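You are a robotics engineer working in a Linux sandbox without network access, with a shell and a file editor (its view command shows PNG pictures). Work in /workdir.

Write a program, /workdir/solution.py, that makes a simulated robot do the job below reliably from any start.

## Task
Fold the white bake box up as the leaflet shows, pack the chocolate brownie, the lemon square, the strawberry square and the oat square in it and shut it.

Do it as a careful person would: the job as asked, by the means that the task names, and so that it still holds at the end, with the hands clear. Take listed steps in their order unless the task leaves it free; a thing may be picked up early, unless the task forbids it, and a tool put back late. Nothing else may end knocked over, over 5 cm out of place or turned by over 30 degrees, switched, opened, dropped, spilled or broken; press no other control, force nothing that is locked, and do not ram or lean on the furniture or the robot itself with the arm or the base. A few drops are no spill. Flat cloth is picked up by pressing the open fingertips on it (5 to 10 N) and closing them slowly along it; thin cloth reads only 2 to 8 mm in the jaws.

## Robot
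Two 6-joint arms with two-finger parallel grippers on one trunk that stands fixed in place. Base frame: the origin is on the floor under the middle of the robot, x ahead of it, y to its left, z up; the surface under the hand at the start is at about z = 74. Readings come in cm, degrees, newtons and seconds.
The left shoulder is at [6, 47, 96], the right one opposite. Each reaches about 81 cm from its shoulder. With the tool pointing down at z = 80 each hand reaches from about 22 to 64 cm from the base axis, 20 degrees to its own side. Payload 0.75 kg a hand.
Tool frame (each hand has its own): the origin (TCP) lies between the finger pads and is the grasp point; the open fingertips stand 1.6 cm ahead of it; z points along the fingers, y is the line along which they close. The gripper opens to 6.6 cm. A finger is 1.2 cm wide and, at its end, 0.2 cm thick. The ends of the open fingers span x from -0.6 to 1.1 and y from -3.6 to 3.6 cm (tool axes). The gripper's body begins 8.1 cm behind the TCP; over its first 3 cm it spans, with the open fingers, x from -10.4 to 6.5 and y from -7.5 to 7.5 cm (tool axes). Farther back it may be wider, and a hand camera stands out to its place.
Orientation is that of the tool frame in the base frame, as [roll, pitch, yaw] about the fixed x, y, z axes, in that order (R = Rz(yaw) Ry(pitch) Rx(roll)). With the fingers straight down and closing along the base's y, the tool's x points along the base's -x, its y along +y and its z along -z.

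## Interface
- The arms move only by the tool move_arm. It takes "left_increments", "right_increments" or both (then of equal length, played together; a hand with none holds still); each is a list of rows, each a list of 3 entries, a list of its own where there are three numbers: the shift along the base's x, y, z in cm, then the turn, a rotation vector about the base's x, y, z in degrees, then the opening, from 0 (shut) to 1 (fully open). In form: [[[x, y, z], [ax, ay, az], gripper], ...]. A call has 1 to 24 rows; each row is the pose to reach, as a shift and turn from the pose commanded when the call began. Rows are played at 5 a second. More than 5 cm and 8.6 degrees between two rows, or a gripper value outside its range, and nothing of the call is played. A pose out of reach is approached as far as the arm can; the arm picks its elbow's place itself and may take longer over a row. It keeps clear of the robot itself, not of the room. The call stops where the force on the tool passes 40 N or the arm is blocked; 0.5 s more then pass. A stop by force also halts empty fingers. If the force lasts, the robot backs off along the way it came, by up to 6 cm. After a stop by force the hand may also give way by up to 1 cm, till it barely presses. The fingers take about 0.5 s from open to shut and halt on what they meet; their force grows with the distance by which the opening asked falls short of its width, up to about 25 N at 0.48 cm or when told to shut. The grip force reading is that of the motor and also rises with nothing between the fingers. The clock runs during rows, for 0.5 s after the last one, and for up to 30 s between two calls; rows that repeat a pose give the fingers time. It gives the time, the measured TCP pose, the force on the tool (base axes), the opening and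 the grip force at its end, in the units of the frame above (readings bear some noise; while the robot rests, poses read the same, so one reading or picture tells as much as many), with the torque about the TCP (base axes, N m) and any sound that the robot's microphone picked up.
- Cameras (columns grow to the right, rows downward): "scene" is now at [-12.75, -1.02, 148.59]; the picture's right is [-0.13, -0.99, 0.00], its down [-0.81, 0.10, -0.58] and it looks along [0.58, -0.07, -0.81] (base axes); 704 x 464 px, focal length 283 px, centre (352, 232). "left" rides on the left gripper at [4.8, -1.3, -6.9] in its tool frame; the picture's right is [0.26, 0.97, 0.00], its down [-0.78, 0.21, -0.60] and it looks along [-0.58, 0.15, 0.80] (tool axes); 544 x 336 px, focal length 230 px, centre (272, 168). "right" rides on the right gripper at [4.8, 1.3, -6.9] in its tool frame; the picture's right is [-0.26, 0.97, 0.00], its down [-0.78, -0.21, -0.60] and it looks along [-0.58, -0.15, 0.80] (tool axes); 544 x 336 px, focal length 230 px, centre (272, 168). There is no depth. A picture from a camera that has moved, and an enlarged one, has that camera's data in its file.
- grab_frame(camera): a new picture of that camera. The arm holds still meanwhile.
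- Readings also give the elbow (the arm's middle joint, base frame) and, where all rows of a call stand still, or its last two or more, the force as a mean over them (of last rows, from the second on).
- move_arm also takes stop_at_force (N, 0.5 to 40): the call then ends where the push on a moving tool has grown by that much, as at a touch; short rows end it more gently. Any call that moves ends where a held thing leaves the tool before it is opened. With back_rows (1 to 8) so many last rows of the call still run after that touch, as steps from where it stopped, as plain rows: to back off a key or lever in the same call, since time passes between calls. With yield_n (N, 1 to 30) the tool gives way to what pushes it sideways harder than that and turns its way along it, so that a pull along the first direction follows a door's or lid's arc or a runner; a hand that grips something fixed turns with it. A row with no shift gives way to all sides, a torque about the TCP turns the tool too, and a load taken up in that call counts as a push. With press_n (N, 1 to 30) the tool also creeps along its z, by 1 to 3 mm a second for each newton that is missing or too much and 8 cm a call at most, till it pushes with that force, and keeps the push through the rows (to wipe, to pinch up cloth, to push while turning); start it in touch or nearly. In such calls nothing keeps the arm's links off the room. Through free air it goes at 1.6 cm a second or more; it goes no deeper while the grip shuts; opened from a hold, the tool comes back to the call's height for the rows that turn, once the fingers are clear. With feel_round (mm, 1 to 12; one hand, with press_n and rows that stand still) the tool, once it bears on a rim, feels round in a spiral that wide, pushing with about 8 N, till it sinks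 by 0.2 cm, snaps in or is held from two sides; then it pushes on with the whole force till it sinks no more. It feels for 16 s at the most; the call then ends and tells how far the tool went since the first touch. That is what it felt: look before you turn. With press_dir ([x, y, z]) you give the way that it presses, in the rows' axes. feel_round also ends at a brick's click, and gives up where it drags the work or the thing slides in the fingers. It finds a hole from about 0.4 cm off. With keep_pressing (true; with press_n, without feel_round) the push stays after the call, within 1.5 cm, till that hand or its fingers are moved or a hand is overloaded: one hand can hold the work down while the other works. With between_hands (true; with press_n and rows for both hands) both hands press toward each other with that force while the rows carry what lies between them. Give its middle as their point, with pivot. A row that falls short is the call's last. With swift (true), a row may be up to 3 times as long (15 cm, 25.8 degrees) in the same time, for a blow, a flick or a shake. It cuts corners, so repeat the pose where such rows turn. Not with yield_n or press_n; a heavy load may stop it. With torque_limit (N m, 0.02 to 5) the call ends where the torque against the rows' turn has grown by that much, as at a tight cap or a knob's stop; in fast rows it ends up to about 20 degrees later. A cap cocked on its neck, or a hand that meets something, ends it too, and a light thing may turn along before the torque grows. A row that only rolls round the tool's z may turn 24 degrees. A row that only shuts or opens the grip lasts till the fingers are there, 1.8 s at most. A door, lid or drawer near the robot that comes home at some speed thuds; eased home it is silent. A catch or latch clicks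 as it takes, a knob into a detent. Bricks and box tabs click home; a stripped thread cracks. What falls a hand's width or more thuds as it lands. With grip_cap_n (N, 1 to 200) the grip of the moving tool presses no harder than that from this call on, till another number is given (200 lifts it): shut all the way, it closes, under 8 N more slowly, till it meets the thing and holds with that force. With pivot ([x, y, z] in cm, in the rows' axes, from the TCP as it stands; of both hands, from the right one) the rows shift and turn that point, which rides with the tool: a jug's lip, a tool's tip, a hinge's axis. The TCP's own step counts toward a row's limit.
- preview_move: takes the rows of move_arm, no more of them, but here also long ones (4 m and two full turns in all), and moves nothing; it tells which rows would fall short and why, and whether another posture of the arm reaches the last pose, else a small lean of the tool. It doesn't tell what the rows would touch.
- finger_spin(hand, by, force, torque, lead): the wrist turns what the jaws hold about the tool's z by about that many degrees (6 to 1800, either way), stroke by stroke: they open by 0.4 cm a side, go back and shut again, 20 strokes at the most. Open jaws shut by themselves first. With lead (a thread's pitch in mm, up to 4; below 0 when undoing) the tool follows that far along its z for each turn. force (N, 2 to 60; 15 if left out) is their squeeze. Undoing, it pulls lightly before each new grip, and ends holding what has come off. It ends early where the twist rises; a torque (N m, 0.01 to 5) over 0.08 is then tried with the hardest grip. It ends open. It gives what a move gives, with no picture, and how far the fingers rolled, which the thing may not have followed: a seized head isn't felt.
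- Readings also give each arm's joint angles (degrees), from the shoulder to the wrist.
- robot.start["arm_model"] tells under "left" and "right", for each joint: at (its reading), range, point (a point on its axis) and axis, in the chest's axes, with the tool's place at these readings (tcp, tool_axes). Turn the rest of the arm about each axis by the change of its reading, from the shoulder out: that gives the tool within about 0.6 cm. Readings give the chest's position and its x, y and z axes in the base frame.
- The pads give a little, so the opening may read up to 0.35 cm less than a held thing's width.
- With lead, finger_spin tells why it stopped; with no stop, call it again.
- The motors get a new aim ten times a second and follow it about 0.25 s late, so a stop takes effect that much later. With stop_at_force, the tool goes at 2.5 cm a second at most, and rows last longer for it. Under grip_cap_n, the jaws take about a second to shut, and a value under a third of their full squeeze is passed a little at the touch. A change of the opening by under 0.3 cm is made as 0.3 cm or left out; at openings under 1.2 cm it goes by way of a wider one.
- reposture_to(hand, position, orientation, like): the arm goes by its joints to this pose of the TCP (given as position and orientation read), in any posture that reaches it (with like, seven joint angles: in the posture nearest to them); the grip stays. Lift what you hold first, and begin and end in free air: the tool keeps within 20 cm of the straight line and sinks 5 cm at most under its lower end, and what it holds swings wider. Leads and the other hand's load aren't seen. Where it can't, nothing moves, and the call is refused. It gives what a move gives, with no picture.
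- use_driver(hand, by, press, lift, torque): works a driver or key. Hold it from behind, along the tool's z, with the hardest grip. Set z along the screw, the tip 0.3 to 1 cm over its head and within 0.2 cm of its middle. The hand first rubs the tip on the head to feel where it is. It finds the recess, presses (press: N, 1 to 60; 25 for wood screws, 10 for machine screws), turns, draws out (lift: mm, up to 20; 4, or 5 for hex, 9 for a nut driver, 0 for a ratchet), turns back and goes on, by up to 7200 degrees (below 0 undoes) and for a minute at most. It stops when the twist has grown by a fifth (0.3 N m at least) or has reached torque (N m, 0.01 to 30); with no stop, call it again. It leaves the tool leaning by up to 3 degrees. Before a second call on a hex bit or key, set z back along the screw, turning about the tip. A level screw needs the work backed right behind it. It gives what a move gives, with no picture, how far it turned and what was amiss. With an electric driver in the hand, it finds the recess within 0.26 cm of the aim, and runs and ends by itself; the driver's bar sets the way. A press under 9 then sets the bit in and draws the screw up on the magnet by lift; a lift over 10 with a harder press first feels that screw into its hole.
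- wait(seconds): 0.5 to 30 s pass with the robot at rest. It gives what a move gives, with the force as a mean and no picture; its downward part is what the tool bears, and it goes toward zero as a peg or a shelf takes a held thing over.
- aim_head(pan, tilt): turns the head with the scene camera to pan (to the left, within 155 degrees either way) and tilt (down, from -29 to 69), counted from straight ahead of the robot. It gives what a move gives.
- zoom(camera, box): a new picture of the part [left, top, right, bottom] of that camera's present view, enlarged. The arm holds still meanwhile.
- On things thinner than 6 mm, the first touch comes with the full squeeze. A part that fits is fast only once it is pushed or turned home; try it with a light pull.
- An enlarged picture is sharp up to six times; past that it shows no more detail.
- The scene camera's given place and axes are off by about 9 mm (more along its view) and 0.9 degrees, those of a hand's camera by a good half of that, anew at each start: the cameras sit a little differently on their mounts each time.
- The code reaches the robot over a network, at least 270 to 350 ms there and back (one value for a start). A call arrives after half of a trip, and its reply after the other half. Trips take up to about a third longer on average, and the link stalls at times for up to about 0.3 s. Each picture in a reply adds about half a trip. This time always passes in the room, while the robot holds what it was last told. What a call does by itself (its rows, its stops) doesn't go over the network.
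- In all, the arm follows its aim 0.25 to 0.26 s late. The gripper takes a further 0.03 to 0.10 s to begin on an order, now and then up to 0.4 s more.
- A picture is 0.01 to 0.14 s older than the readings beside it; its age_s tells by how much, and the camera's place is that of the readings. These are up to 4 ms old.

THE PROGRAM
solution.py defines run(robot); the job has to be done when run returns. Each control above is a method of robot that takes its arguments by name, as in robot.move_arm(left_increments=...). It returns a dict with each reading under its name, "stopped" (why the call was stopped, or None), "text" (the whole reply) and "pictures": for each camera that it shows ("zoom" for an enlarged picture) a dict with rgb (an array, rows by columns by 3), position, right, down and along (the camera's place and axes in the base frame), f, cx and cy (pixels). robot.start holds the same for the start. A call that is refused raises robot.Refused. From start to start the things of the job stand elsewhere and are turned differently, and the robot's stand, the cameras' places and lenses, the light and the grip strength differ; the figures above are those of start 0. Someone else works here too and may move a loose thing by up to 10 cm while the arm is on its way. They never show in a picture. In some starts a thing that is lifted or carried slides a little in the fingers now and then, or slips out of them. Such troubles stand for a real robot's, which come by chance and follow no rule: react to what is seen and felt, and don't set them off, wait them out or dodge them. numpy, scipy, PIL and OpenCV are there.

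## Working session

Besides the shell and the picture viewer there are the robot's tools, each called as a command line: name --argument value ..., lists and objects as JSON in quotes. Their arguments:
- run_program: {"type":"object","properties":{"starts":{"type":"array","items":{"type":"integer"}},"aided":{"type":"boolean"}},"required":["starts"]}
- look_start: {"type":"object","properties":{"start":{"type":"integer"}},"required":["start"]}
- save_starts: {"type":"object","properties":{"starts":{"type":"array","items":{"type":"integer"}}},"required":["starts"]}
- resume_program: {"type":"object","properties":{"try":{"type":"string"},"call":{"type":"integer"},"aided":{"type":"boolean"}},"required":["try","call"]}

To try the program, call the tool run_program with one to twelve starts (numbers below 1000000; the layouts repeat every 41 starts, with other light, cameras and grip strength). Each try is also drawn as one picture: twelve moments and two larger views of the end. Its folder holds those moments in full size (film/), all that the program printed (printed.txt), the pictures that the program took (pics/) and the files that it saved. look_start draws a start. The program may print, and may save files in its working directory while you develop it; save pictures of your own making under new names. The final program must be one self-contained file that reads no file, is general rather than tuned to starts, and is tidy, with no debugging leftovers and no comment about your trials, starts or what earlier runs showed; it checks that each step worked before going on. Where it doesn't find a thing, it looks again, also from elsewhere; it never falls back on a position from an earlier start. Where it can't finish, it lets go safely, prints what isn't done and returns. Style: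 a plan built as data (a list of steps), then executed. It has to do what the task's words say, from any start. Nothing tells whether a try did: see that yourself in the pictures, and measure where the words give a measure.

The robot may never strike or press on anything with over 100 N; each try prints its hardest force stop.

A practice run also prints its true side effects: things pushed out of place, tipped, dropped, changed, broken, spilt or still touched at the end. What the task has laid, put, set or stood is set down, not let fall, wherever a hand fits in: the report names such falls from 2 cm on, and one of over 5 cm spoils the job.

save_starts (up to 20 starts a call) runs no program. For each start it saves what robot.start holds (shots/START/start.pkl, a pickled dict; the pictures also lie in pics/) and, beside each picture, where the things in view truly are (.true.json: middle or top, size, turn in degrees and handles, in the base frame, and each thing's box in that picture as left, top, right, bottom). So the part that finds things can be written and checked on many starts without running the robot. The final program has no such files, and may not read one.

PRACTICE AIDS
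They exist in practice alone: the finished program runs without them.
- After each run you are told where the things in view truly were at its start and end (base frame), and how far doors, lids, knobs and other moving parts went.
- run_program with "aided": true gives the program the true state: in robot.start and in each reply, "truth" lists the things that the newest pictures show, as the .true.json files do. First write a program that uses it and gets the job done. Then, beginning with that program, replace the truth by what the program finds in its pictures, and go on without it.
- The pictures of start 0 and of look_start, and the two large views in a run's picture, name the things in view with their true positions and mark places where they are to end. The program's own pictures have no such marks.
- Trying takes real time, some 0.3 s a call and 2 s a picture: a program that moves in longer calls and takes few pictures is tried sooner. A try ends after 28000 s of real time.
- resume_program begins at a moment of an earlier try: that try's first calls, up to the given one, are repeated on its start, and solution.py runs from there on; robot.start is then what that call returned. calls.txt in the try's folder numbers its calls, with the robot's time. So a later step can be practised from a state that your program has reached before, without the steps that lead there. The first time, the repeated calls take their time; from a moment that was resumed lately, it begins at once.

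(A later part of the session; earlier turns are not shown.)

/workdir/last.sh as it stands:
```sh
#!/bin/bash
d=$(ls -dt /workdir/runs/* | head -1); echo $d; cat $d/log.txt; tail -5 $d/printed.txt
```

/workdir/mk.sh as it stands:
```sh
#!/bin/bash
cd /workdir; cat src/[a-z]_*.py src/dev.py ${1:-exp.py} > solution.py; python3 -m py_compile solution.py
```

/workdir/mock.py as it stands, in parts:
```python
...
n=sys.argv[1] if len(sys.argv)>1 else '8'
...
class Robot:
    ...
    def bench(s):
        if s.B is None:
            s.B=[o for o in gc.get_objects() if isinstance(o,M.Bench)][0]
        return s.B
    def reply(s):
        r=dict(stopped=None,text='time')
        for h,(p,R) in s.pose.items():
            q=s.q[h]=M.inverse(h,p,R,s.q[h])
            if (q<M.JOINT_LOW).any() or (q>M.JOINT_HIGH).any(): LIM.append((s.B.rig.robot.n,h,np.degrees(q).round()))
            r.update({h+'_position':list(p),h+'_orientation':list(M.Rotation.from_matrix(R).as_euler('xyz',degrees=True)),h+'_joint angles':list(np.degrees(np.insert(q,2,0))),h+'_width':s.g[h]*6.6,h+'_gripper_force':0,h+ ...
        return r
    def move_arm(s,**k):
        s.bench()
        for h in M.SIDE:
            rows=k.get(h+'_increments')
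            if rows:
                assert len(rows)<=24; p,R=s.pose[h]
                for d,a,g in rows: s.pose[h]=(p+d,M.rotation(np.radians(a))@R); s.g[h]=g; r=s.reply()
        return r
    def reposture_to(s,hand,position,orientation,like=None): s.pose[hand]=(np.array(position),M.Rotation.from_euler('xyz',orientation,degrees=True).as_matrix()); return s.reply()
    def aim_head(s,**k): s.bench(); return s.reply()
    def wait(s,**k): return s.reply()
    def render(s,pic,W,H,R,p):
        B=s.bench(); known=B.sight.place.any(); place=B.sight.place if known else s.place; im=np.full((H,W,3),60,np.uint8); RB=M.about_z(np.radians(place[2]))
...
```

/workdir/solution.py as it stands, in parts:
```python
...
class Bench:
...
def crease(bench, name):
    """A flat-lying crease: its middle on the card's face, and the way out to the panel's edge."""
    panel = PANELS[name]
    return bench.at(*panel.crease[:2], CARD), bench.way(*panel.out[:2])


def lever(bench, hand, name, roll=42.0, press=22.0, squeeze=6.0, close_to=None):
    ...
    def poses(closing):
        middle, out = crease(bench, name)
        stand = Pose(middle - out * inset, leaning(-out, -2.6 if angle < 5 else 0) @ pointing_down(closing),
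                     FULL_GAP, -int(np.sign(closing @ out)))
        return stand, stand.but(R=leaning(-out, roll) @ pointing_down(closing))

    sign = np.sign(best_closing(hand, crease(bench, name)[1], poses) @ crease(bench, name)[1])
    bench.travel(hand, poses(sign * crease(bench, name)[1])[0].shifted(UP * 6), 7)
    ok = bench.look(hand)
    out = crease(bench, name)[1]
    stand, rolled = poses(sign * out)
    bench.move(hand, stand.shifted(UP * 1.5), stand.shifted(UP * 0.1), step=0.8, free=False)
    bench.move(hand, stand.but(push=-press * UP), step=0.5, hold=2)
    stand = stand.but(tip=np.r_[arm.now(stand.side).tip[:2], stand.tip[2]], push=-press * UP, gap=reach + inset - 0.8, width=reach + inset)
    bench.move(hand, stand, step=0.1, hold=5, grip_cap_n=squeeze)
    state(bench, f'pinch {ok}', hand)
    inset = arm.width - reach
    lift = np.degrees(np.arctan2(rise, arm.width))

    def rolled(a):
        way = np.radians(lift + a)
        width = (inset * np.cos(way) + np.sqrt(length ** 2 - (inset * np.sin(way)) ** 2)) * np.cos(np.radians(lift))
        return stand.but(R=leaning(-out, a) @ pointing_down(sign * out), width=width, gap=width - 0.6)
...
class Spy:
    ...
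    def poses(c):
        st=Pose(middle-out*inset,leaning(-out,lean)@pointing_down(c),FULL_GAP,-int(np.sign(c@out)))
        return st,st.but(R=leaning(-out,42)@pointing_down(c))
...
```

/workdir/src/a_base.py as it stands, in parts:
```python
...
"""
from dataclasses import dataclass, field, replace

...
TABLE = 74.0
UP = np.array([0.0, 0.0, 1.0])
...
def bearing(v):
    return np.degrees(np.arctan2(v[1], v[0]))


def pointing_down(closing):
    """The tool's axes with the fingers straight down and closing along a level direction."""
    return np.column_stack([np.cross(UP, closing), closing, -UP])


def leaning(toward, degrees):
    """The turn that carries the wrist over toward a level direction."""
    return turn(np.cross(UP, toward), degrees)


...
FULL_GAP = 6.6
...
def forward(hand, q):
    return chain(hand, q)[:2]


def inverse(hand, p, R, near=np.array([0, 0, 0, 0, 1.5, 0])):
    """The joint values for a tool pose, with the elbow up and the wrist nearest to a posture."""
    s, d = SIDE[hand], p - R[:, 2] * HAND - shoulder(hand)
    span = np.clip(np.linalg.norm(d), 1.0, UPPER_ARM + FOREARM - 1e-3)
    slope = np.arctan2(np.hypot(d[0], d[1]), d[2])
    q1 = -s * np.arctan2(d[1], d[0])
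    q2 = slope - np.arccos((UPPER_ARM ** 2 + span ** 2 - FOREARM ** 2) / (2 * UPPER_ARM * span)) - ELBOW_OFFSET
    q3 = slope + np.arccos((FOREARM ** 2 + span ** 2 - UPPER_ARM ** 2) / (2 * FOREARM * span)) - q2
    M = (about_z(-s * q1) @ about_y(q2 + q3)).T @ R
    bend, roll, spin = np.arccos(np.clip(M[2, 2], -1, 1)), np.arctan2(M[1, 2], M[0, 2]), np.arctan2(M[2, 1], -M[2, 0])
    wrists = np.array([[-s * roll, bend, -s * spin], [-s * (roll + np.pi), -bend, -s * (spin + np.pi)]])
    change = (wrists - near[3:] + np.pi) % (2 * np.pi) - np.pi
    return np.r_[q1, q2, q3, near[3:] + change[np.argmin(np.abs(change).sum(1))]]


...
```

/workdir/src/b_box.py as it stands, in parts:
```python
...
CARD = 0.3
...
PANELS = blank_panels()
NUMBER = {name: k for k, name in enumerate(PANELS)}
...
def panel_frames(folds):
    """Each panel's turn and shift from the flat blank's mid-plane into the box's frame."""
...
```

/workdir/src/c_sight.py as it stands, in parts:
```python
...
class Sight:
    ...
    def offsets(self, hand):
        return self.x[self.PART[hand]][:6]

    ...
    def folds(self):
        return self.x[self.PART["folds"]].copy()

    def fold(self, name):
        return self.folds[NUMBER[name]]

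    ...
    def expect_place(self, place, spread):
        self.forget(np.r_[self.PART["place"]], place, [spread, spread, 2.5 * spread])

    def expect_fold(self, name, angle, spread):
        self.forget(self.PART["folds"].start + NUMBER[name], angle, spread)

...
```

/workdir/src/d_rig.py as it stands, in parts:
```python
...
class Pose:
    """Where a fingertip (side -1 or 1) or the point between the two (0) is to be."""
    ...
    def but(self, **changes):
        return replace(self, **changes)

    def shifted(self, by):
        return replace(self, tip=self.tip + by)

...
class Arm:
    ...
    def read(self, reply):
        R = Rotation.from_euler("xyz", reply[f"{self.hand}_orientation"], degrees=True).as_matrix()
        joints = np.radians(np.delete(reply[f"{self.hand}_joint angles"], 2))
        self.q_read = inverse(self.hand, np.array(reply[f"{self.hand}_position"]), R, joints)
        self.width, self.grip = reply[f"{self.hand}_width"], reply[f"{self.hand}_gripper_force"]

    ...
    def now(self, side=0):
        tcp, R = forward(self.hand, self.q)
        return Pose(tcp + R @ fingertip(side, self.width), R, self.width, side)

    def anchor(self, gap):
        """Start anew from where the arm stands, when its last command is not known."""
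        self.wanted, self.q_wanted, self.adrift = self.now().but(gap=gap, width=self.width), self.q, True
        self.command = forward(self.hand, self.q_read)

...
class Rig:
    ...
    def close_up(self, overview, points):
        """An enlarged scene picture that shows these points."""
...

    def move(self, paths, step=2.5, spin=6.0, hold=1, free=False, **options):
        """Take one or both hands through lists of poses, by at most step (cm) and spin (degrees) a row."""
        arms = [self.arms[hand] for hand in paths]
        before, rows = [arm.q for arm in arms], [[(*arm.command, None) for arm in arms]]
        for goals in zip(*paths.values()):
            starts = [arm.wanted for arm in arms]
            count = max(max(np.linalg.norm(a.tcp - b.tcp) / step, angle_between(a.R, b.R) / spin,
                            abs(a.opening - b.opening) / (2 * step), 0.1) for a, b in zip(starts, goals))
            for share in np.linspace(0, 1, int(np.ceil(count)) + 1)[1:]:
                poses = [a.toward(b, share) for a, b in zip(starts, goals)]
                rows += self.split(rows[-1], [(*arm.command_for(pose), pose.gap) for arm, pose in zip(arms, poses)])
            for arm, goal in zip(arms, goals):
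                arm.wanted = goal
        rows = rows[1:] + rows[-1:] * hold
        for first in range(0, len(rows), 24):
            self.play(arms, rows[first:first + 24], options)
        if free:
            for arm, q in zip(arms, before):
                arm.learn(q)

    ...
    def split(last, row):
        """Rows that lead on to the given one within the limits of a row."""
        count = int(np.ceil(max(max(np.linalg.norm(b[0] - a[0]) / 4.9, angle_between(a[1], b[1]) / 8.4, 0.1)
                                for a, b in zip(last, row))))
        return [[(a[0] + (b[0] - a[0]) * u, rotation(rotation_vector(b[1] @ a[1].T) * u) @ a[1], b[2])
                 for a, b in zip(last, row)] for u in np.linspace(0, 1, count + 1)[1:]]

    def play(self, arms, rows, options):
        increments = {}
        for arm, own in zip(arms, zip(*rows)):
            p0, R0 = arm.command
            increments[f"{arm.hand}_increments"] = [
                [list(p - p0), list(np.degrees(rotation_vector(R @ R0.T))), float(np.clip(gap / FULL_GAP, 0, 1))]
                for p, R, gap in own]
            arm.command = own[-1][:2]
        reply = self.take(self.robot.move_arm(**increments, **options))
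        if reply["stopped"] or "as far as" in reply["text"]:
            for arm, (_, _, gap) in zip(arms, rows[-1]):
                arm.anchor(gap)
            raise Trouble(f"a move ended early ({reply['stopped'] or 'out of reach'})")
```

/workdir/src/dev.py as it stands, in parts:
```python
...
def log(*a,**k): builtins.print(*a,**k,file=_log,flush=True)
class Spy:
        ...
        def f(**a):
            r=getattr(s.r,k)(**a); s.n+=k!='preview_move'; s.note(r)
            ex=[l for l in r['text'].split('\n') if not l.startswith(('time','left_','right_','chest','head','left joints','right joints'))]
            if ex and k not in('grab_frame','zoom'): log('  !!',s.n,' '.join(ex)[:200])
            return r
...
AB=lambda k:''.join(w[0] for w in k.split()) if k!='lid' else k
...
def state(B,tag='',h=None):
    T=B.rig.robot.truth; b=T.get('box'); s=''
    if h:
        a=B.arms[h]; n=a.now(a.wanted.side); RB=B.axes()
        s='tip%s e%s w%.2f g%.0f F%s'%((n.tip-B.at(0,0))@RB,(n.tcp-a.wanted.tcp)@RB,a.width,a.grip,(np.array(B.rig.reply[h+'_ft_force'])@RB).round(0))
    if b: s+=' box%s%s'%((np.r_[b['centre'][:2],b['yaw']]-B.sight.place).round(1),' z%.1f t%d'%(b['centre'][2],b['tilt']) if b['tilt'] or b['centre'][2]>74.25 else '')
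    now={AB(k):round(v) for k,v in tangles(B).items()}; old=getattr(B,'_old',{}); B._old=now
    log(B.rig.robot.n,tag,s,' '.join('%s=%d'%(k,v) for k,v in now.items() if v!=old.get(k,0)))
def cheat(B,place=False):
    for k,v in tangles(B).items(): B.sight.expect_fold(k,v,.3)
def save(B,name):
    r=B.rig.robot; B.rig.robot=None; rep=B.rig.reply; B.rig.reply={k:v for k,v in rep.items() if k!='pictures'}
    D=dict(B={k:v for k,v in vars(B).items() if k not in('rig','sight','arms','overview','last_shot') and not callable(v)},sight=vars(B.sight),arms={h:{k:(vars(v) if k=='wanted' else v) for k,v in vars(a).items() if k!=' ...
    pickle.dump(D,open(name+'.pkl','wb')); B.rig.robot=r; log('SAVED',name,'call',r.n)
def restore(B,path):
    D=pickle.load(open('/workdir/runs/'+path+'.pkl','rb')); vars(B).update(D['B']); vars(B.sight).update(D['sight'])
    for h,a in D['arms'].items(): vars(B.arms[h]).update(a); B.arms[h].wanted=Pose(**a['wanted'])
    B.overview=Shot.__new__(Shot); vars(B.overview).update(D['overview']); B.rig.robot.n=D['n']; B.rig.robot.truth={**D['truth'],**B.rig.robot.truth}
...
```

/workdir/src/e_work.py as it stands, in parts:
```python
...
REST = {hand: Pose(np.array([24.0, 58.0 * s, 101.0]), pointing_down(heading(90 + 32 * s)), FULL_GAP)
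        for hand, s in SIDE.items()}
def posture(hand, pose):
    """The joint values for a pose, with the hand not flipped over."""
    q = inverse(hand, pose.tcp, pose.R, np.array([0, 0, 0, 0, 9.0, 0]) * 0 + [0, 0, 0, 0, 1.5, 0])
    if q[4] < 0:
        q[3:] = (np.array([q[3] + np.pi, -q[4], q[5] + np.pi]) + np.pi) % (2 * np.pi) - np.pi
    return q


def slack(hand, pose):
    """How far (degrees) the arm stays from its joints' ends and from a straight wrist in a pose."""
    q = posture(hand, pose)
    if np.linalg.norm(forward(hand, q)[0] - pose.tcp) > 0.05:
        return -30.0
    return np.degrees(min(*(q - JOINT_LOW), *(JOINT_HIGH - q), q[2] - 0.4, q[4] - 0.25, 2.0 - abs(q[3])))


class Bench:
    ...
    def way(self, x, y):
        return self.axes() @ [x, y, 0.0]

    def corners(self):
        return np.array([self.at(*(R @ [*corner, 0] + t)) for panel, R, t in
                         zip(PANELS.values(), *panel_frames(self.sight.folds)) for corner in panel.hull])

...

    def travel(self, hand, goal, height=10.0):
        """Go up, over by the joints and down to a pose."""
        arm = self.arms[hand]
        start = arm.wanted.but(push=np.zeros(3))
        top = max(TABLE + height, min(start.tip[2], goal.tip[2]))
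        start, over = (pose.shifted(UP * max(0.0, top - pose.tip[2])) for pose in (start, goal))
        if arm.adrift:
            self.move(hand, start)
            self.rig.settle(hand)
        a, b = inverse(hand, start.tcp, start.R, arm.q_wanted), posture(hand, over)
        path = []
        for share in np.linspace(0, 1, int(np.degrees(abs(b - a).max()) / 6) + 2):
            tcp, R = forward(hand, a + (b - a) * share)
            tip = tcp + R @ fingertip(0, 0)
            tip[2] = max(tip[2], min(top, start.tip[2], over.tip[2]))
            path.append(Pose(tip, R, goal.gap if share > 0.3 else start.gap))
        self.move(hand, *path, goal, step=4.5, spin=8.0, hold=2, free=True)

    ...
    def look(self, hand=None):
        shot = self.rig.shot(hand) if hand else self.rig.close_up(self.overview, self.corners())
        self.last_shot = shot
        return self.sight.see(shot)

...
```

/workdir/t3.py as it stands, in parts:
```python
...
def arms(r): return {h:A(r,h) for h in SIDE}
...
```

View /tmp/m.png

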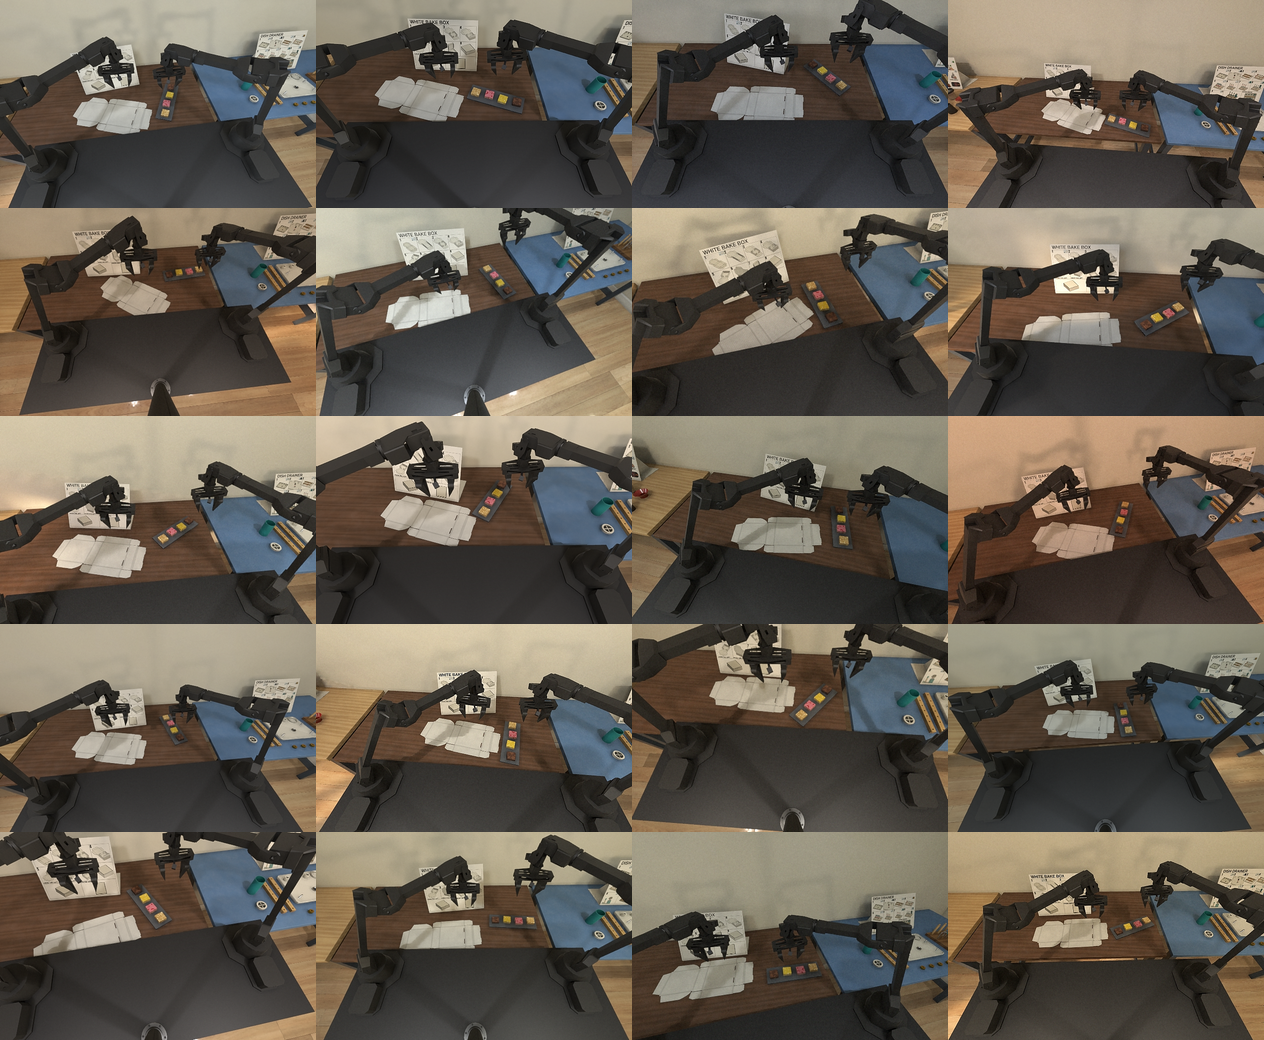

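```bash
cd /workdir
python3 - <<'E'
s=open('src/d_rig.py').read()
s=s.replace('''    def move(self, paths, step=2.5, spin=6.0, hold=1, free=False, **options):
        """Take one or both hands through lists of poses, by at most step (cm) and spin (degrees) a row."""''','''    def move(self, paths, step=2.5, spin=6.0, jaw=3.0, hold=1, free=False, **options):
        """Take one or both hands through lists of poses.

        A row shifts by at most step, turns by at most spin and changes the opening by at most jaw.
        """''')
s=s.replace("abs(a.opening - b.opening) / (2 * step), 0.1)","abs(a.opening - b.opening) / jaw, 0.1)")
open('src/d_rig.py','w').write(s)
s=open('src/e_work.py').read()
s=s.replace("np.array([0, 0, 0, 0, 9.0, 0]) * 0 + [0, 0, 0, 0, 1.5, 0])","np.array([0, 0, 0, 0, 1.5, 0]))")
s=s.replace('''    def corners(self):
''','''    def on(self, name, point, folds={}):
        """A point of a panel (given on the flat blank) and the panel's axes, as it stands or with other folds."""
        angles = [folds.get(other, self.sight.fold(other)) for other in PANELS]
        R, t = (part[NUMBER[name]] for part in panel_frames(angles))
        return self.at(*(R @ point + t)), self.axes() @ R

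    def corners(self):
''')
s=s.replace('''    def travel(self, hand, goal, height=10.0):
        """Go up, over by the joints and down to a pose."""
        arm = self.arms[hand]
''','''    def travel(self, hand, goal, height=None):
        """Go up, over by the joints and down to a pose."""
        arm, height = self.arms[hand], height or self.corners()[:, 2].max() - TABLE + 3
''')
open('src/e_work.py','w').write(s)
E
cat > src/f_fold.py <<'E'


# --------------------------------------------------------------------------
# Folding
# --------------------------------------------------------------------------

ROLL = 42.0


def best_closing(hand, along, poses_for):
    """Of the two ways round that the fingers can close along a line, the one that suits the arm."""
    return max((along, -along), key=lambda c: min(slack(hand, pose) for pose in poses_for(c)))


def sine(degrees):
    return np.sin(np.radians(degrees))


def cosine(degrees):
    return np.cos(np.radians(degrees))


@dataclass
class Lever:
    """A cross-section: one finger stands inset from a crease, the other bears on the panel beyond it."""
    length: float
    start: float
    inset: float

    def clinging(self, roll):
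        """The panel's angle while its edge clings to the pad of the rolling hand."""
        return roll + np.degrees(np.arcsin(min(1.0, sine(self.start) + self.inset / self.length * sine(roll))))

    def width(self, roll, angle):
        """The opening that holds the panel at an angle."""
        if angle - roll < 90:
            return self.inset * cosine(roll) + self.length * cosine(angle - roll) + CARD / 2 * sine(angle - roll)
        return (self.inset * sine(angle) + CARD / 2) / sine(angle - roll)

    def farthest(self):
        """The angle at which the panel's edge comes near the standing finger."""
        return ROLL + np.degrees(np.arccos(max(-1.0, (0.45 - self.inset * cosine(ROLL)) / self.length)))


def stroke(bench, hand, crease, edge_panel, edge, goal):
    """Stand one finger beside a crease, catch the panel's edge with the other and fold it toward an angle."""
    arm, panel = bench.arms[hand], PANELS[crease]

    def plan(sign=None):
        middle, out = bench.at(*panel.crease[:2], CARD / 2), bench.way(*panel.out[:2])
        chord = bench.on(edge_panel, edge)[0] - middle
        reach, rise = chord @ out, chord[2]
        lever = Lever(np.hypot(reach, rise), bearing([reach, rise]), min(4.4, FULL_GAP - 0.5 - max(reach, 0) - 0.03 * rise))

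        def pose(closing, roll):
            return Pose(middle - out * lever.inset + UP * (CARD / 2 + 0.2 * sine(max(roll, 0))),
                        leaning(-out, roll) @ pointing_down(closing), FULL_GAP, -int(np.sign(closing @ out)))

        closing = sign * out if sign else best_closing(hand, out, lambda c: [pose(c, 0), pose(c, ROLL)])
        return lever, np.sign(closing @ out), lambda roll: pose(closing, roll)

    _, sign, pose = plan()
    bench.travel(hand, pose(0).shifted(UP * 7))
    ok = bench.look(hand)
    lever, _, pose = plan(sign)
    flat, clings = lever.start < 8, lever.clinging(ROLL) - ROLL < 50
    first = np.degrees(np.arcsin(min(0.0, lever.start / 57.3 * 0.5 - 0.045)))
    press, later = (30, 20) if flat else (22, 18) if clings else (14, 12)
    stand = pose(first)
    bench.move(hand, stand.shifted(UP * 1.5), stand.shifted(UP * 0.1), stand.but(push=-press * UP), step=0.9, hold=2)
    miss = (arm.now(stand.side).tip - stand.tip) * [1, 1, 0]
    lever.inset -= miss @ bench.way(*panel.out[:2])

    def at(roll, angle):
        width = min(FULL_GAP, lever.width(roll, angle))
        return pose(roll).shifted(miss).but(width=width, gap=width - (0.7 if angle - roll < 50 else 0),
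                                            push=-np.interp(roll, [10, 30], [press, later]) * UP)

    bench.move(hand, at(first, lever.start), step=0.15, hold=4 if flat else 1, grip_cap_n=11)
    state(bench, f'{AB(crease)} pinch {ok} {lever.start:.0f} d{lever.inset:.1f}', hand)
    reached = min(goal, lever.clinging(ROLL) if clings else lever.farthest())
    path = [at(roll, min(reached, lever.clinging(roll))) for roll in np.linspace(0, ROLL, 8)[1:]]
    bench.move(hand, *path, at(ROLL, reached), spin=2.0 if clings else 3.0, jaw=0.4, hold=2)
    state(bench, f' to {reached:.0f} w{lever.width(ROLL, reached):.2f}', hand)
    loose = min(FULL_GAP, lever.width(ROLL, min(reached, 120)) + 0.5)
    back = pose(5).shifted(miss)
    bench.move(hand, pose(ROLL - 8).shifted(miss).but(gap=loose, push=-10 * UP), back.but(push=-8 * UP),
               back.shifted(UP * 0.6), back.shifted(UP * 7), spin=5.0, jaw=0.5)
    state(bench, ' up', hand)
    return reached


def turn_ear(bench, hand, name, goal):
    """Take an ear of a standing side by its faces and swing it round."""
    arm, panel = bench.arms[hand], PANELS[name]
    up = np.array([np.sign(panel.crease[0]), 0, 0])
    point = panel.crease + 4.2 * panel.out + 0.9 * up

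    def held(sign, angle):
        tip, axes = bench.on(name, point, {name: angle})
        return Pose(tip, np.column_stack([np.cross(axes @ up, sign * axes[:, 2]), sign * axes[:, 2], -axes @ up]), 0, width=CARD)

    start = bench.sight.fold(name)
    sign = best_closing(hand, 1, lambda s: [held(s, angle) for angle in np.linspace(start, goal, 12)])
    bench.travel(hand, held(sign, start).but(gap=2.5, width=None).shifted(UP * 5))
    ok = bench.look(hand)
    start = bench.sight.fold(name)
    bench.move(hand, held(sign, start).but(gap=2.5, width=None), step=1.2, hold=2)
    bench.move(hand, held(sign, start), jaw=0.6, hold=3, grip_cap_n=10)
    state(bench, f'{AB(name)} clamp {ok}', hand)
    for part in np.split(np.linspace(start, goal, 24), 2):
        bench.move(hand, *(held(sign, angle) for angle in part), spin=7.5, hold=1)
        state(bench, f' to {part[-1]:.0f}', hand)
    rest = 0.59 * goal - 7
    bench.move(hand, *(held(sign, angle) for angle in np.linspace(goal, rest, 10)), spin=7.5)
    bench.move(hand, arm.wanted.but(gap=2.5, width=None), arm.wanted.but(gap=2.5, width=None).shifted(UP * 5), step=1.2, jaw=0.8)
    state(bench, ' up', hand)
E
cat >> src/dev.py <<'E'
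def keep(B,tag,h=None):
    shot=B.rig.shot(h) if h else B.rig.close_up(B.overview,B.corners())
    os.makedirs('keep',exist_ok=True)
    pickle.dump(dict(shot={k:v for k,v in vars(shot).items() if k not in('grey','blocked')},x=B.sight.x,P=B.sight.P,truth=B.rig.robot.truth),open('keep/%03d_%s_%s.pkl'%(B.rig.robot.n,tag,h),'wb'))
def sync(B,s=.7): cheat(B); B.sight.expect_place(B.sight.place,s)
def run(robot):
    B=Bench(Spy(robot))
    try: main(B)
    except Exception:
        import traceback; log(traceback.format_exc()[-700:])
        if os.getcwd()=='/tmp/mock': raise
        state(B,'crash')
E
cat > exp.py <<'E'
def main(B):
    restore(B,'017_start8/cal'); h='left'
    for name in('right side','left side'):
        edge=PANELS[name].crease+PANELS[name].out*4.85
        for k in range(5):
            r=stroke(B,h,name,name,edge,163); sync(B)
            if os.getcwd()=='/tmp/mock': B.sight.expect_fold(name,.59*r-7,.3)
            if B.sight.fold(name)>84: break
    B.travel(h,REST[h],24); keep(B,'sides'); save(B,'sides')
    turn_ear(B,h,'left back ear',160); sync(B,1.5)
    save(B,'ear1')
E
./mk.sh; python3 mock.py 8 2>&1 | tail -3; cut -c1-100 /tmp/mock/log.txt | head -30
```

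```text
mock ok; limit rows 0 [] []
65 rs pinch True 0 d1.8 tip[ 5.7   1.59 -1.58] e[-0.51  0.68 -1.89] w5.90 g0 F[0. 0. 0.] box[ 0.6 -0
67  to 56 w6.05 tip[ 4.39  0.77 -0.93] e[-1.53  0.09 -1.66] w5.35 g0 F[0. 0. 0.] box[ 0.6 -0.  -0.3]
68  up tip[ 6.93  0.64 10.14] e[ 0.94 -0.13  3.  ] w6.60 g0 F[0. 0. 0.] box[ 0.6 -0.  -0.3] 
72 rs pinch True 26 d2.0 tip[ 5.84  0.88 -0.67] e[-0.33  0.38 -0.99] w5.72 g0 F[0. 0. 0.] box[ 0.6 -
73  to 88 w4.98 tip[ 4.56  0.42 -0.71] e[-1.36  0.07 -1.41] w4.28 g0 F[0. 0. 0.] box[ 0.6 -0.  -0.3]
74  up tip[ 6.79  0.3  10.04] e[ 0.85 -0.09  2.89] w6.60 g0 F[0. 0. 0.] box[ 0.6 -0.  -0.3] 
78 rs pinch True 45 d2.5 tip[6.18 0.34 0.21] e[ 0.04  0.14 -0.07] w5.31 g0 F[0. 0. 0.] box[ 0.6 -0. 
79  to 149 w1.50 tip[ 4.9   0.15 -0.22] e[-0.81  0.01 -0.63] w1.50 g0 F[0. 0. 0.] box[ 0.6 -0.  -0.3
80  up tip[6.65 0.07 9.95] e[ 0.77 -0.06  2.8 ] w6.60 g0 F[0. 0. 0.] box[ 0.6 -0.  -0.3] 
84 rs pinch True 81 d4.3 tip[3.94 0.32 0.21] e[-0.    0.13 -0.07] w5.24 g0 F[0. 0. 0.] box[ 0.6 -0. 
85  to 163 w1.64 tip[ 3.04  0.19 -0.22] e[-0.82  0.05 -0.63] w1.64 g0 F[0. 0. 0.] box[ 0.6 -0.  -0.3
86  up tip[4.79 0.05 9.78] e[ 0.75 -0.07  2.63] w6.60 g0 F[0. 0. 0.] box[ 0.6 -0.  -0.3] 
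90 ls pinch True 0 d-0.8 tip[-12.87   1.72  -0.67] e[-1.49  0.73 -0.87] w3.39 g0 F[0. 0. 0.] box[ 0.
92  to 36 w4.24 tip[-10.04   1.77  -0.3 ] e[ 0.98  0.82 -0.99] w3.54 g0 F[0. 0. 0.] box[ 0.6 -0.  -0
93  up tip[-10.48   0.56   8.49] e[ 0.4  -0.31  1.08] w6.60 g0 F[0. 0. 0.] box[ 0.6 -0.  -0.3] 
97 ls pinch True 14 d0.1 tip[-10.67   0.96  -0.3 ] e[-0.98  0.41 -0.53] w4.16 g0 F[0. 0. 0.] box[ 0.
98  to 57 w4.81 tip[-8.48  1.29 -0.12] e[ 0.89  0.75 -0.83] w4.11 g0 F[0. 0. 0.] box[ 0.6 -0.  -0.3]
99  up tip[-8.85  0.17  8.57] e[ 0.37 -0.29  1.16] w6.60 g0 F[0. 0. 0.] box[ 0.6 -0.  -0.3] 
103 ls pinch True 27 d0.4 tip[-10.36   0.95  -0.31] e[-0.99  0.41 -0.54] w4.15 g0 F[0. 0. 0.] box[ 0
104  to 73 w4.58 tip[-8.16  1.29 -0.13] e[ 0.9   0.76 -0.83] w3.88 g0 F[0. 0. 0.] box[ 0.6 -0.  -0.3
105  up tip[-8.55  0.19  8.57] e[ 0.35 -0.27  1.17] w6.60 g0 F[0. 0. 0.] box[ 0.6 -0.  -0.3] 
109 ls pinch True 36 d1.5 tip[-8.18  0.38  0.12] e[-0.51  0.15 -0.14] w4.79 g0 F[0. 0. 0.] box[ 0.6 
110  to 140 w1.11 tip[-6.34  0.72  0.15] e[ 0.86  0.48 -0.26] w1.11 g0 F[0. 0. 0.] box[ 0.6 -0.  -0.
111  up tip[-6.88 -0.1   8.68] e[ 0.36 -0.26  1.27] w6.60 g0 F[0. 0. 0.] box[ 0.6 -0.  -0.3] 
116 ls pinch True 75 d3.8 tip[-5.59  0.42  0.1 ] e[-0.52  0.18 -0.15] w5.13 g0 F[0. 0. 0.] box[ 0.6 
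117  to 161 w1.58 tip[-4.1   0.83  0.16] e[ 0.84  0.56 -0.25] w1.58 g0 F[0. 0. 0.] box[ 0.6 -0.  -0.
118  up tip[-4.59 -0.08  8.82] e[ 0.39 -0.26  1.39] w6.60 g0 F[0. 0. 0.] box[ 0.6 -0.  -0.3] 
SAVED sides call 121
125 lbe clamp True tip[-8.33 12.58  3.57] e[-0.05 -0.02 -0.03] w0.00 g0 F[0. 0. 0.] box[ 0.6 -0.  -0
126  to 77 tip[-4.18  9.35  3.77] e[ 0.01 -0.03  0.03] w0.00 g0 F[0. 0. 0.] box[ 0.6 -0.  -0.3] 
```

```bash
cd /workdir; python3 - <<'E'
s=open('src/d_rig.py').read()
s=s.replace("abs(a.opening - b.opening) / jaw, 0.1) for a, b in zip(starts, goals))","abs(a.opening - b.opening) / jaw, np.linalg.norm(a.push - b.push) / 8, 0.1)\n                        for a, b in zip(starts, goals))")
open('src/d_rig.py','w').write(s)
s=open('mock.py').read()
s=s.replace('''s.g[h]=g; r=s.reply()
        return r''','''s.g[h]=g; r=s.reply()
        for h,a in s.B.arms.items():
            if h+'_increments' in k:
                q=a.q_wanted-s.B.sight.offsets(h); p,R=M.forward(h,q)
                r.update({h+'_position':list(p),h+'_orientation':list(M.Rotation.from_matrix(R).as_euler('xyz',degrees=True)),h+'_width':a.wanted.opening})
        return r''')
open('mock.py','w').write(s)
E
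./mk.sh; python3 mock.py 8 2>&1 | tail -3; grep ' to \|pinch' /tmp/mock/log.txt | cut -c1-26 | paste -sd' '
```

```text
mock ok; limit rows 0 [] []
65 rs pinch True 0 d1.2 ti 67  to 52 w5.73 tip[ 6.9   72 rs pinch True 24 d1.6 t 73  to 80 w5.08 tip[6.55 0 78 rs pinch True 40 d2.3 t 79  to 147 w1.46 tip[ 5.83 84 rs pinch True 80 d4.4 t 85  to 163 w1.68 tip[3.75  90 ls pinch True 0 d1.2 ti 92  to 52 w5.73 tip[-6.9   97 ls pinch True 24 d1.6 t 98  to 80 w5.08 tip[-6.55  103 ls pinch True 40 d2.3  104  to 147 w1.46 tip[-5.8 110 ls pinch True 80 d4.4  111  to 163 w1.68 tip[-3.7 120  to 77 tip[-4.12  9.38 121  to 160 tip[-6.76  4.4
```

resume_program --try "017_start8" --call 60 --aided true

```text
start 8: the program ran to its end; ended at 240 s after 26 calls; force stops 0; side effects: bake box is still touched; picture: runs/026_start8/film.png
truly, at the start (base frame, cm): white bake box middle [40.4, 20.9, 74.1], turned -14.0 degrees; chocolate brownie middle [62.3, -30.2, 76.2], turned 37.0 degrees; white bake box inside top [40.4, 21.1, 74.3], turned -14.0 degrees; lemon square middle [57.0, -23.9, 76.2], turned 30.0 degrees; strawberry square middle [53.0, -16.6, 76.2], turned 36.0 degrees; oat square middle [47.8, -10.3, 76.2], turned 32.0 degrees; white bake box front wall middle [37.8, 10.1, 74.1], turned to -0.0 degrees (shut 90.0, open 0.0); white bake box wall top middle [37.1, 7.4, 74.1], turned to -0.0 degrees (shut 90.0, open 0.0); white bake box left front ear middle [27.4, 12.5, 74.1], turned to -0.0 degrees (shut 90.0, open 0.0); white bake box inner wall middle [36.5, 4.7, 74.1], turned to 0.0 degrees (shut 90.0, open 0.0); white bake box left side middle [30.1, 23.4, 74.1], turned to 0.0 degrees (shut 90.0, open 0.0); white bake box right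 front ear middle [48.1, 7.5, 74.1], turned to -0.0 degrees (shut 90.0, open 0.0); slate board middle [55.0, -20.2, 74.6], turned 34.0 degrees; white bake box right side middle [50.7, 18.4, 74.1], turned to 0.0 degrees (shut 90.0, open 0.0); white bake box back wall middle [43.0, 31.7, 74.1], turned to -0.0 degrees (shut 90.0, open 0.0); white bake box left back ear middle [32.7, 34.2, 74.1], turned to 0.0 degrees (shut 90.0, open 0.0)
truly, at the end (base frame, cm): white bake box middle [38.5, 21.4, 74.1], turned -11.0 degrees; chocolate brownie middle [62.3, -30.2, 76.2], turned 37.0 degrees; white bake box inside top [38.5, 21.6, 74.3], turned -11.0 degrees; lemon square middle [57.0, -23.9, 76.2], turned 30.0 degrees; strawberry square middle [53.0, -16.6, 76.2], turned 36.0 degrees; oat square middle [47.8, -10.3, 76.2], turned 32.0 degrees; white bake box right side middle [47.8, 19.6, 76.2], turned to 55.9 degrees (shut 90.0, open 0.0); white bake box right front ear middle [45.7, 8.6, 76.2], turned to 0.0 degrees (shut 90.0, open 0.0); white bake box right back ear middle [49.9, 30.5, 76.2], turned to 0.0 degrees (shut 90.0, open 0.0); white bake box front wall middle [36.3, 10.5, 74.2], turned to 0.1 degrees (shut 90.0, open 0.0); white bake box back wall middle [40.6, 32.4, 74.2], turned to 0.0 degrees (shut 90.0, open 0.0); white bake box wall top middle [35.8, 7.8, 74.2], turned to 0.0 degrees (shut 90.0, open 0.0); white bake box inner wall middle [35.3, 5.1, 74.2], turned to -0.0 degrees (shut 90.0, open 0.0); white bake box left side middle [28.0, 23.5, 74.2], turned to 0.0 degrees (shut 90.0, open 0.0); white bake box right lid wing middle [52.1, 41.3, 74.2], turned to 0.0 degrees (shut 90.0, open 0.0); white bake box left front ear middle [25.9, 12.4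, 74.2], turned to 0.0 degrees (shut 90.0, open 0.0)
truly, parts that move: white bake box front wall turns from 90 (shut) to 0 (open) degrees: -0 at the start, -0 to 0.1 on the way, 0.1 at the end; white bake box wall top turns from 90 (shut) to 0 (open) degrees: -0 at the start, -0 to -0 on the way, 0 at the end; white bake box left front ear turns from 90 (shut) to 0 (open) degrees: -0 at the start, -0 to -0 on the way, 0 at the end; white bake box inner wall turns from 90 (shut) to 0 (open) degrees: 0 at the start, 0 to 0 on the way, -0 at the end; white bake box left side turns from 90 (shut) to 0 (open) degrees: 0 at the start, 0 to 0 on the way, 0 at the end; white bake box right front ear turns from 90 (shut) to 0 (open) degrees: -0 at the start, -0 to -0 on the way, 0 at the end; white bake box right side turns from 90 (shut) to 0 (open) degrees: 0 at the start, 0 to 56.1 on the way, 55.9 at the end; white bake box back wall turns from 90 (shut) to 0 (open) degrees: -0 at the start, -0 to -0 on the way, 0 at the end
```

```bash
cd /workdir; ./last.sh | cut -c1-150 | head -50
```

```text
/workdir/runs/026_start8
65 rs pinch True 0 d1.2 tip[7.02 0.14 0.29] e[-0.09 -0.05  0.02] w5.98 g9 F[-2. -1. 31.] box[ 0.6 -0.  -0.3] 
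67  to 51 w5.67 tip[6.92 0.15 0.5 ] e[-0.4   0.14 -0.28] w4.72 g0 F[ 6.  1. 14.] box[ 0.5 -0.   0.7] rs=2
68  up tip[7.26 0.26 7.58] e[0.14 0.13 0.29] w6.54 g0 F[ 0.  0. -3.] box[ 0.4 -0.   0.7] 
72 rs pinch True 2 d1.1 tip[7.05 0.14 0.3 ] e[-0.13 -0.07  0.03] w5.92 g9 F[-5. -0. 28.] box[ 0.5 -0.1  0.7] 
74  to 53 w5.63 tip[6.86 0.16 0.45] e[-0.41  0.14 -0.21] w5.00 g0 F[ 1.  2. 18.] box[ 0.3 -0.   0.7] rs=5
75  up tip[7.42 0.14 7.6 ] e[0.21 0.01 0.3 ] w6.47 g0 F[ 0. -0. -2.] box[ 0.3 -0.   0.7] 
79 rs pinch True 5 d1.0 tip[7.24 0.17 0.29] e[-0.32 -0.04  0.  ] w5.71 g10 F[-8.  0. 24.] box[ 0.5 -0.1  0.1] 
80  to 55 w5.47 tip[7.42 0.06 0.45] e[-0.2   0.06 -0.2 ] w4.87 g4 F[ 9. -1. 15.] box[ 0.1 -0.1  1.1] rs=46
81  up tip[7.74 0.2  7.61] e[0.18 0.05 0.32] w6.51 g0 F[-0. -0. -2.] box[0.  0.  1.1] rs=20
85 rs pinch True 19 d1.3 tip[6.98 0.18 0.31] e[-0.21 -0.05  0.02] w5.71 g9 F[-5.  2. 22.] box[ 0.6 -0.1  0.4] rs=19
  !! 86 stopped in row 23 (left hand): the held thing left the tool; the commanded pose is now the measured one
h, at(ROLL, reached), spin=2.0 if clings else 3.0, jaw=0.4, hold=2)
    ~~~~~~~~~~^^^^^^^^^^^^^^^^^^^^^^^^^^^^^^^^^^^^^^^^^^^^^^^^^^^^^^^^^^^^^^^^^^^^^^^^^^^^^^
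  File "solution.py", line 735, in move
    self.rig.move({hand: poses}, **options)
    ~~~~~~~~~~~~~^^^^^^^^^^^^^^^^^^^^^^^^^^
  File "solution.py", line 652, in move
    self.play(arms, rows[first:first + 24], options)
    ~~~~~~~~~^^^^^^^^^^^^^^^^^^^^^^^^^^^^^^^^^^^^^^^
  File "solution.py", line 677, in play
    raise Trouble(f"a move ended early ({reply['stopped'] or 'out of reach'})")
<run_path>.Trouble: a move ended early (stopped in row 23 (left hand): the held thing left the tool; the commanded pose is now the measured one)

86 crash  box[-0.5  0.2  1.4] rs=56
```

```bash
cd /workdir; python3 - <<'E'
s=open('src/d_rig.py').read()
s=s.replace('''                arm.anchor(gap)
            raise''','''                arm.anchor(gap)
                arm.adrift = "is now the measured one" not in reply["text"]
            raise''')
open('src/d_rig.py','w').write(s)
s=open('src/f_fold.py').read()
s=s.replace("press, later = (30, 20) if flat else (22, 18) if clings else (14, 12)","press, later, squeeze = (30, 24, 11) if flat else (24, 22, 7) if clings else (16, 14, 7)")
s=s.replace("np.interp(roll, [10, 30], [press, later])","np.interp(roll, [20, 40], [press, later])")
s=s.replace("grip_cap_n=11)","grip_cap_n=squeeze)")
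s=s.replace('''    bench.move(hand, *path, at(ROLL, reached), spin=2.0 if clings else 3.0, jaw=0.4, hold=2)
''','''    with suppress(Trouble):
        bench.move(hand, *path, at(ROLL, reached), spin=8.0 if flat else 4.5, jaw=0.4, hold=2)
''')
s=s.replace("np.linspace(0, ROLL, 8)[1:]","np.linspace(first, ROLL, 7)[1:]")
s=s.replace("{lever.start:.0f} d{lever.inset:.1f}'","{lever.start:.0f} d{lever.inset:.1f} z{arm.now(-stand.side).tip[2]-74:.2f}'")
open('src/f_fold.py','w').write(s)
s=open('src/a_base.py').read()
s=s.replace("from dataclasses","from contextlib import suppress\nfrom dataclasses")
open('src/a_base.py','w').write(s)
s=open('src/dev.py').read()
s=s.replace("log(traceback.format_exc()[-700:])","log(' | '.join(l.strip()[-90:] for l in traceback.format_exc().split('\\n') if 'File' in l or not l.startswith(' '))[-500:])")
s=s.replace("s='tip%s e%s w%.2f g%.0f F%s'%((n.tip-B.at(0,0))@RB,(n.tcp-a.wanted.tcp)@RB,a.width,a.grip,(np.array(B.rig.reply[h+'_ft_force'])@RB).round(0))","f=lambda v,p:','.join('%.*f'%(p,x) for x in v); s='tip %s e %s w%.2f g%.0f F%s'%(f((n.tip-B.at(0,0))@RB,1),f((n.tcp-a.wanted.tcp)@RB,1),a.width,a.grip,f(np.array(B.rig.reply[h+'_ft_force'])@RB,0))")
s=s.replace("s+=' box%s%s'%((np.r_[b['centre'][:2],b['yaw']]-B.sight.place).round(1),","s+=' box %s%s'%(','.join('%.1f'%x for x in np.r_[b['centre'][:2],b['yaw']]-B.sight.place),")
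open('src/dev.py','w').write(s)
E
sed -i 's/range(5)/range(6)/' exp.py; ./mk.sh; python3 mock.py 8 2>&1 | tail -3
```

```text
mock ok; limit rows 0 [] []
```

resume_program --try "017_start8" --call 60 --aided true

```text
start 8: the program ran to its end; ended at 362 s after 77 calls; force stops 0; side effects: none; picture: runs/027_start8/film.png
truly, at the start (base frame, cm): white bake box middle [40.4, 20.9, 74.1], turned -14.0 degrees; chocolate brownie middle [62.3, -30.2, 76.2], turned 37.0 degrees; white bake box inside top [40.4, 21.1, 74.3], turned -14.0 degrees; lemon square middle [57.0, -23.9, 76.2], turned 30.0 degrees; strawberry square middle [53.0, -16.6, 76.2], turned 36.0 degrees; oat square middle [47.8, -10.3, 76.2], turned 32.0 degrees; white bake box front wall middle [37.8, 10.1, 74.1], turned to -0.0 degrees (shut 90.0, open 0.0); white bake box wall top middle [37.1, 7.4, 74.1], turned to -0.0 degrees (shut 90.0, open 0.0); white bake box left front ear middle [27.4, 12.5, 74.1], turned to -0.0 degrees (shut 90.0, open 0.0); white bake box inner wall middle [36.5, 4.7, 74.1], turned to 0.0 degrees (shut 90.0, open 0.0); white bake box left side middle [30.1, 23.4, 74.1], turned to 0.0 degrees (shut 90.0, open 0.0); white bake box right front ear middle [48.1, 7.5, 74.1], turned to -0.0 degrees (shut 90.0, open 0.0); slate board middle [55.0, -20.2, 74.6], turned 34.0 degrees; white bake box right side middle [50.7, 18.4, 74.1], turned to 0.0 degrees (shut 90.0, open 0.0); white bake box back wall middle [43.0, 31.7, 74.1], turned to -0.0 degrees (shut 90.0, open 0.0); white bake box left back ear middle [32.7, 34.2, 74.1], turned to 0.0 degrees (shut 90.0, open 0.0)
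truly, at the end (base frame, cm): white bake box middle [39.7, 22.1, 74.2], turned -17.0 degrees; chocolate brownie middle [62.3, -30.2, 76.2], turned 37.0 degrees; white bake box inside top [39.7, 22.3, 74.3], turned -17.0 degrees; lemon square middle [57.0, -23.9, 76.2], turned 30.0 degrees; strawberry square middle [53.0, -16.6, 76.2], turned 36.0 degrees; oat square middle [47.8, -10.3, 76.2], turned 32.0 degrees; white bake box left back ear middle [32.7, 35.8, 74.2], turned to 0.2 degrees (shut 90.0, open 0.0); white bake box left lid wing middle [36.9, 46.0, 74.2], turned to 0.0 degrees (shut 90.0, open 0.0); white bake box left side middle [29.5, 25.2, 74.2], turned to 0.6 degrees (shut 90.0, open 0.0); cutlery cup middle [47.7, -78.0, 79.0], turned -90.0 degrees; white bake box back wall middle [42.9, 32.8, 74.2], turned to 0.0 degrees (shut 90.0, open 0.0); white bake box lid middle [46.0, 42.9, 74.2], turned to -0.0 degrees (shut 90.0, open 0.0); white bake box left front ear middle [26.3, 14.4, 74.2], turned to 0.1 degrees (shut 90.0, open 0.0); white bake box lid flap middle [48.9, 52.6, 74.2], turned to 0.0 degrees (shut 90.0, open 0.0)
truly, parts that move: white bake box front wall turns from 90 (shut) to 0 (open) degrees: -0 at the start, -0 to 0.2 on the way, 0.2 at the end; white bake box wall top turns from 90 (shut) to 0 (open) degrees: -0 at the start, -0 to -0 on the way, 0 at the end; white bake box left front ear turns from 90 (shut) to 0 (open) degrees: -0 at the start, -0 to 0.1 on the way, 0.1 at the end; white bake box inner wall turns from 90 (shut) to 0 (open) degrees: 0 at the start, 0 to 0 on the way, -0 at the end; white bake box left side turns from 90 (shut) to 0 (open) degrees: 0 at the start, 0 to 0.6 on the way, 0.6 at the end;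 white bake box right front ear turns from 90 (shut) to 0 (open) degrees: -0 at the start, -0 to 0.1 on the way, 0.1 at the end; white bake box right side turns from 90 (shut) to 0 (open) degrees: 0 at the start, 0 to 1.1 on the way, 1.1 at the end; white bake box back wall turns from 90 (shut) to 0 (open) degrees: -0 at the start, -0 to 0.1 on the way, 0 at the end
```

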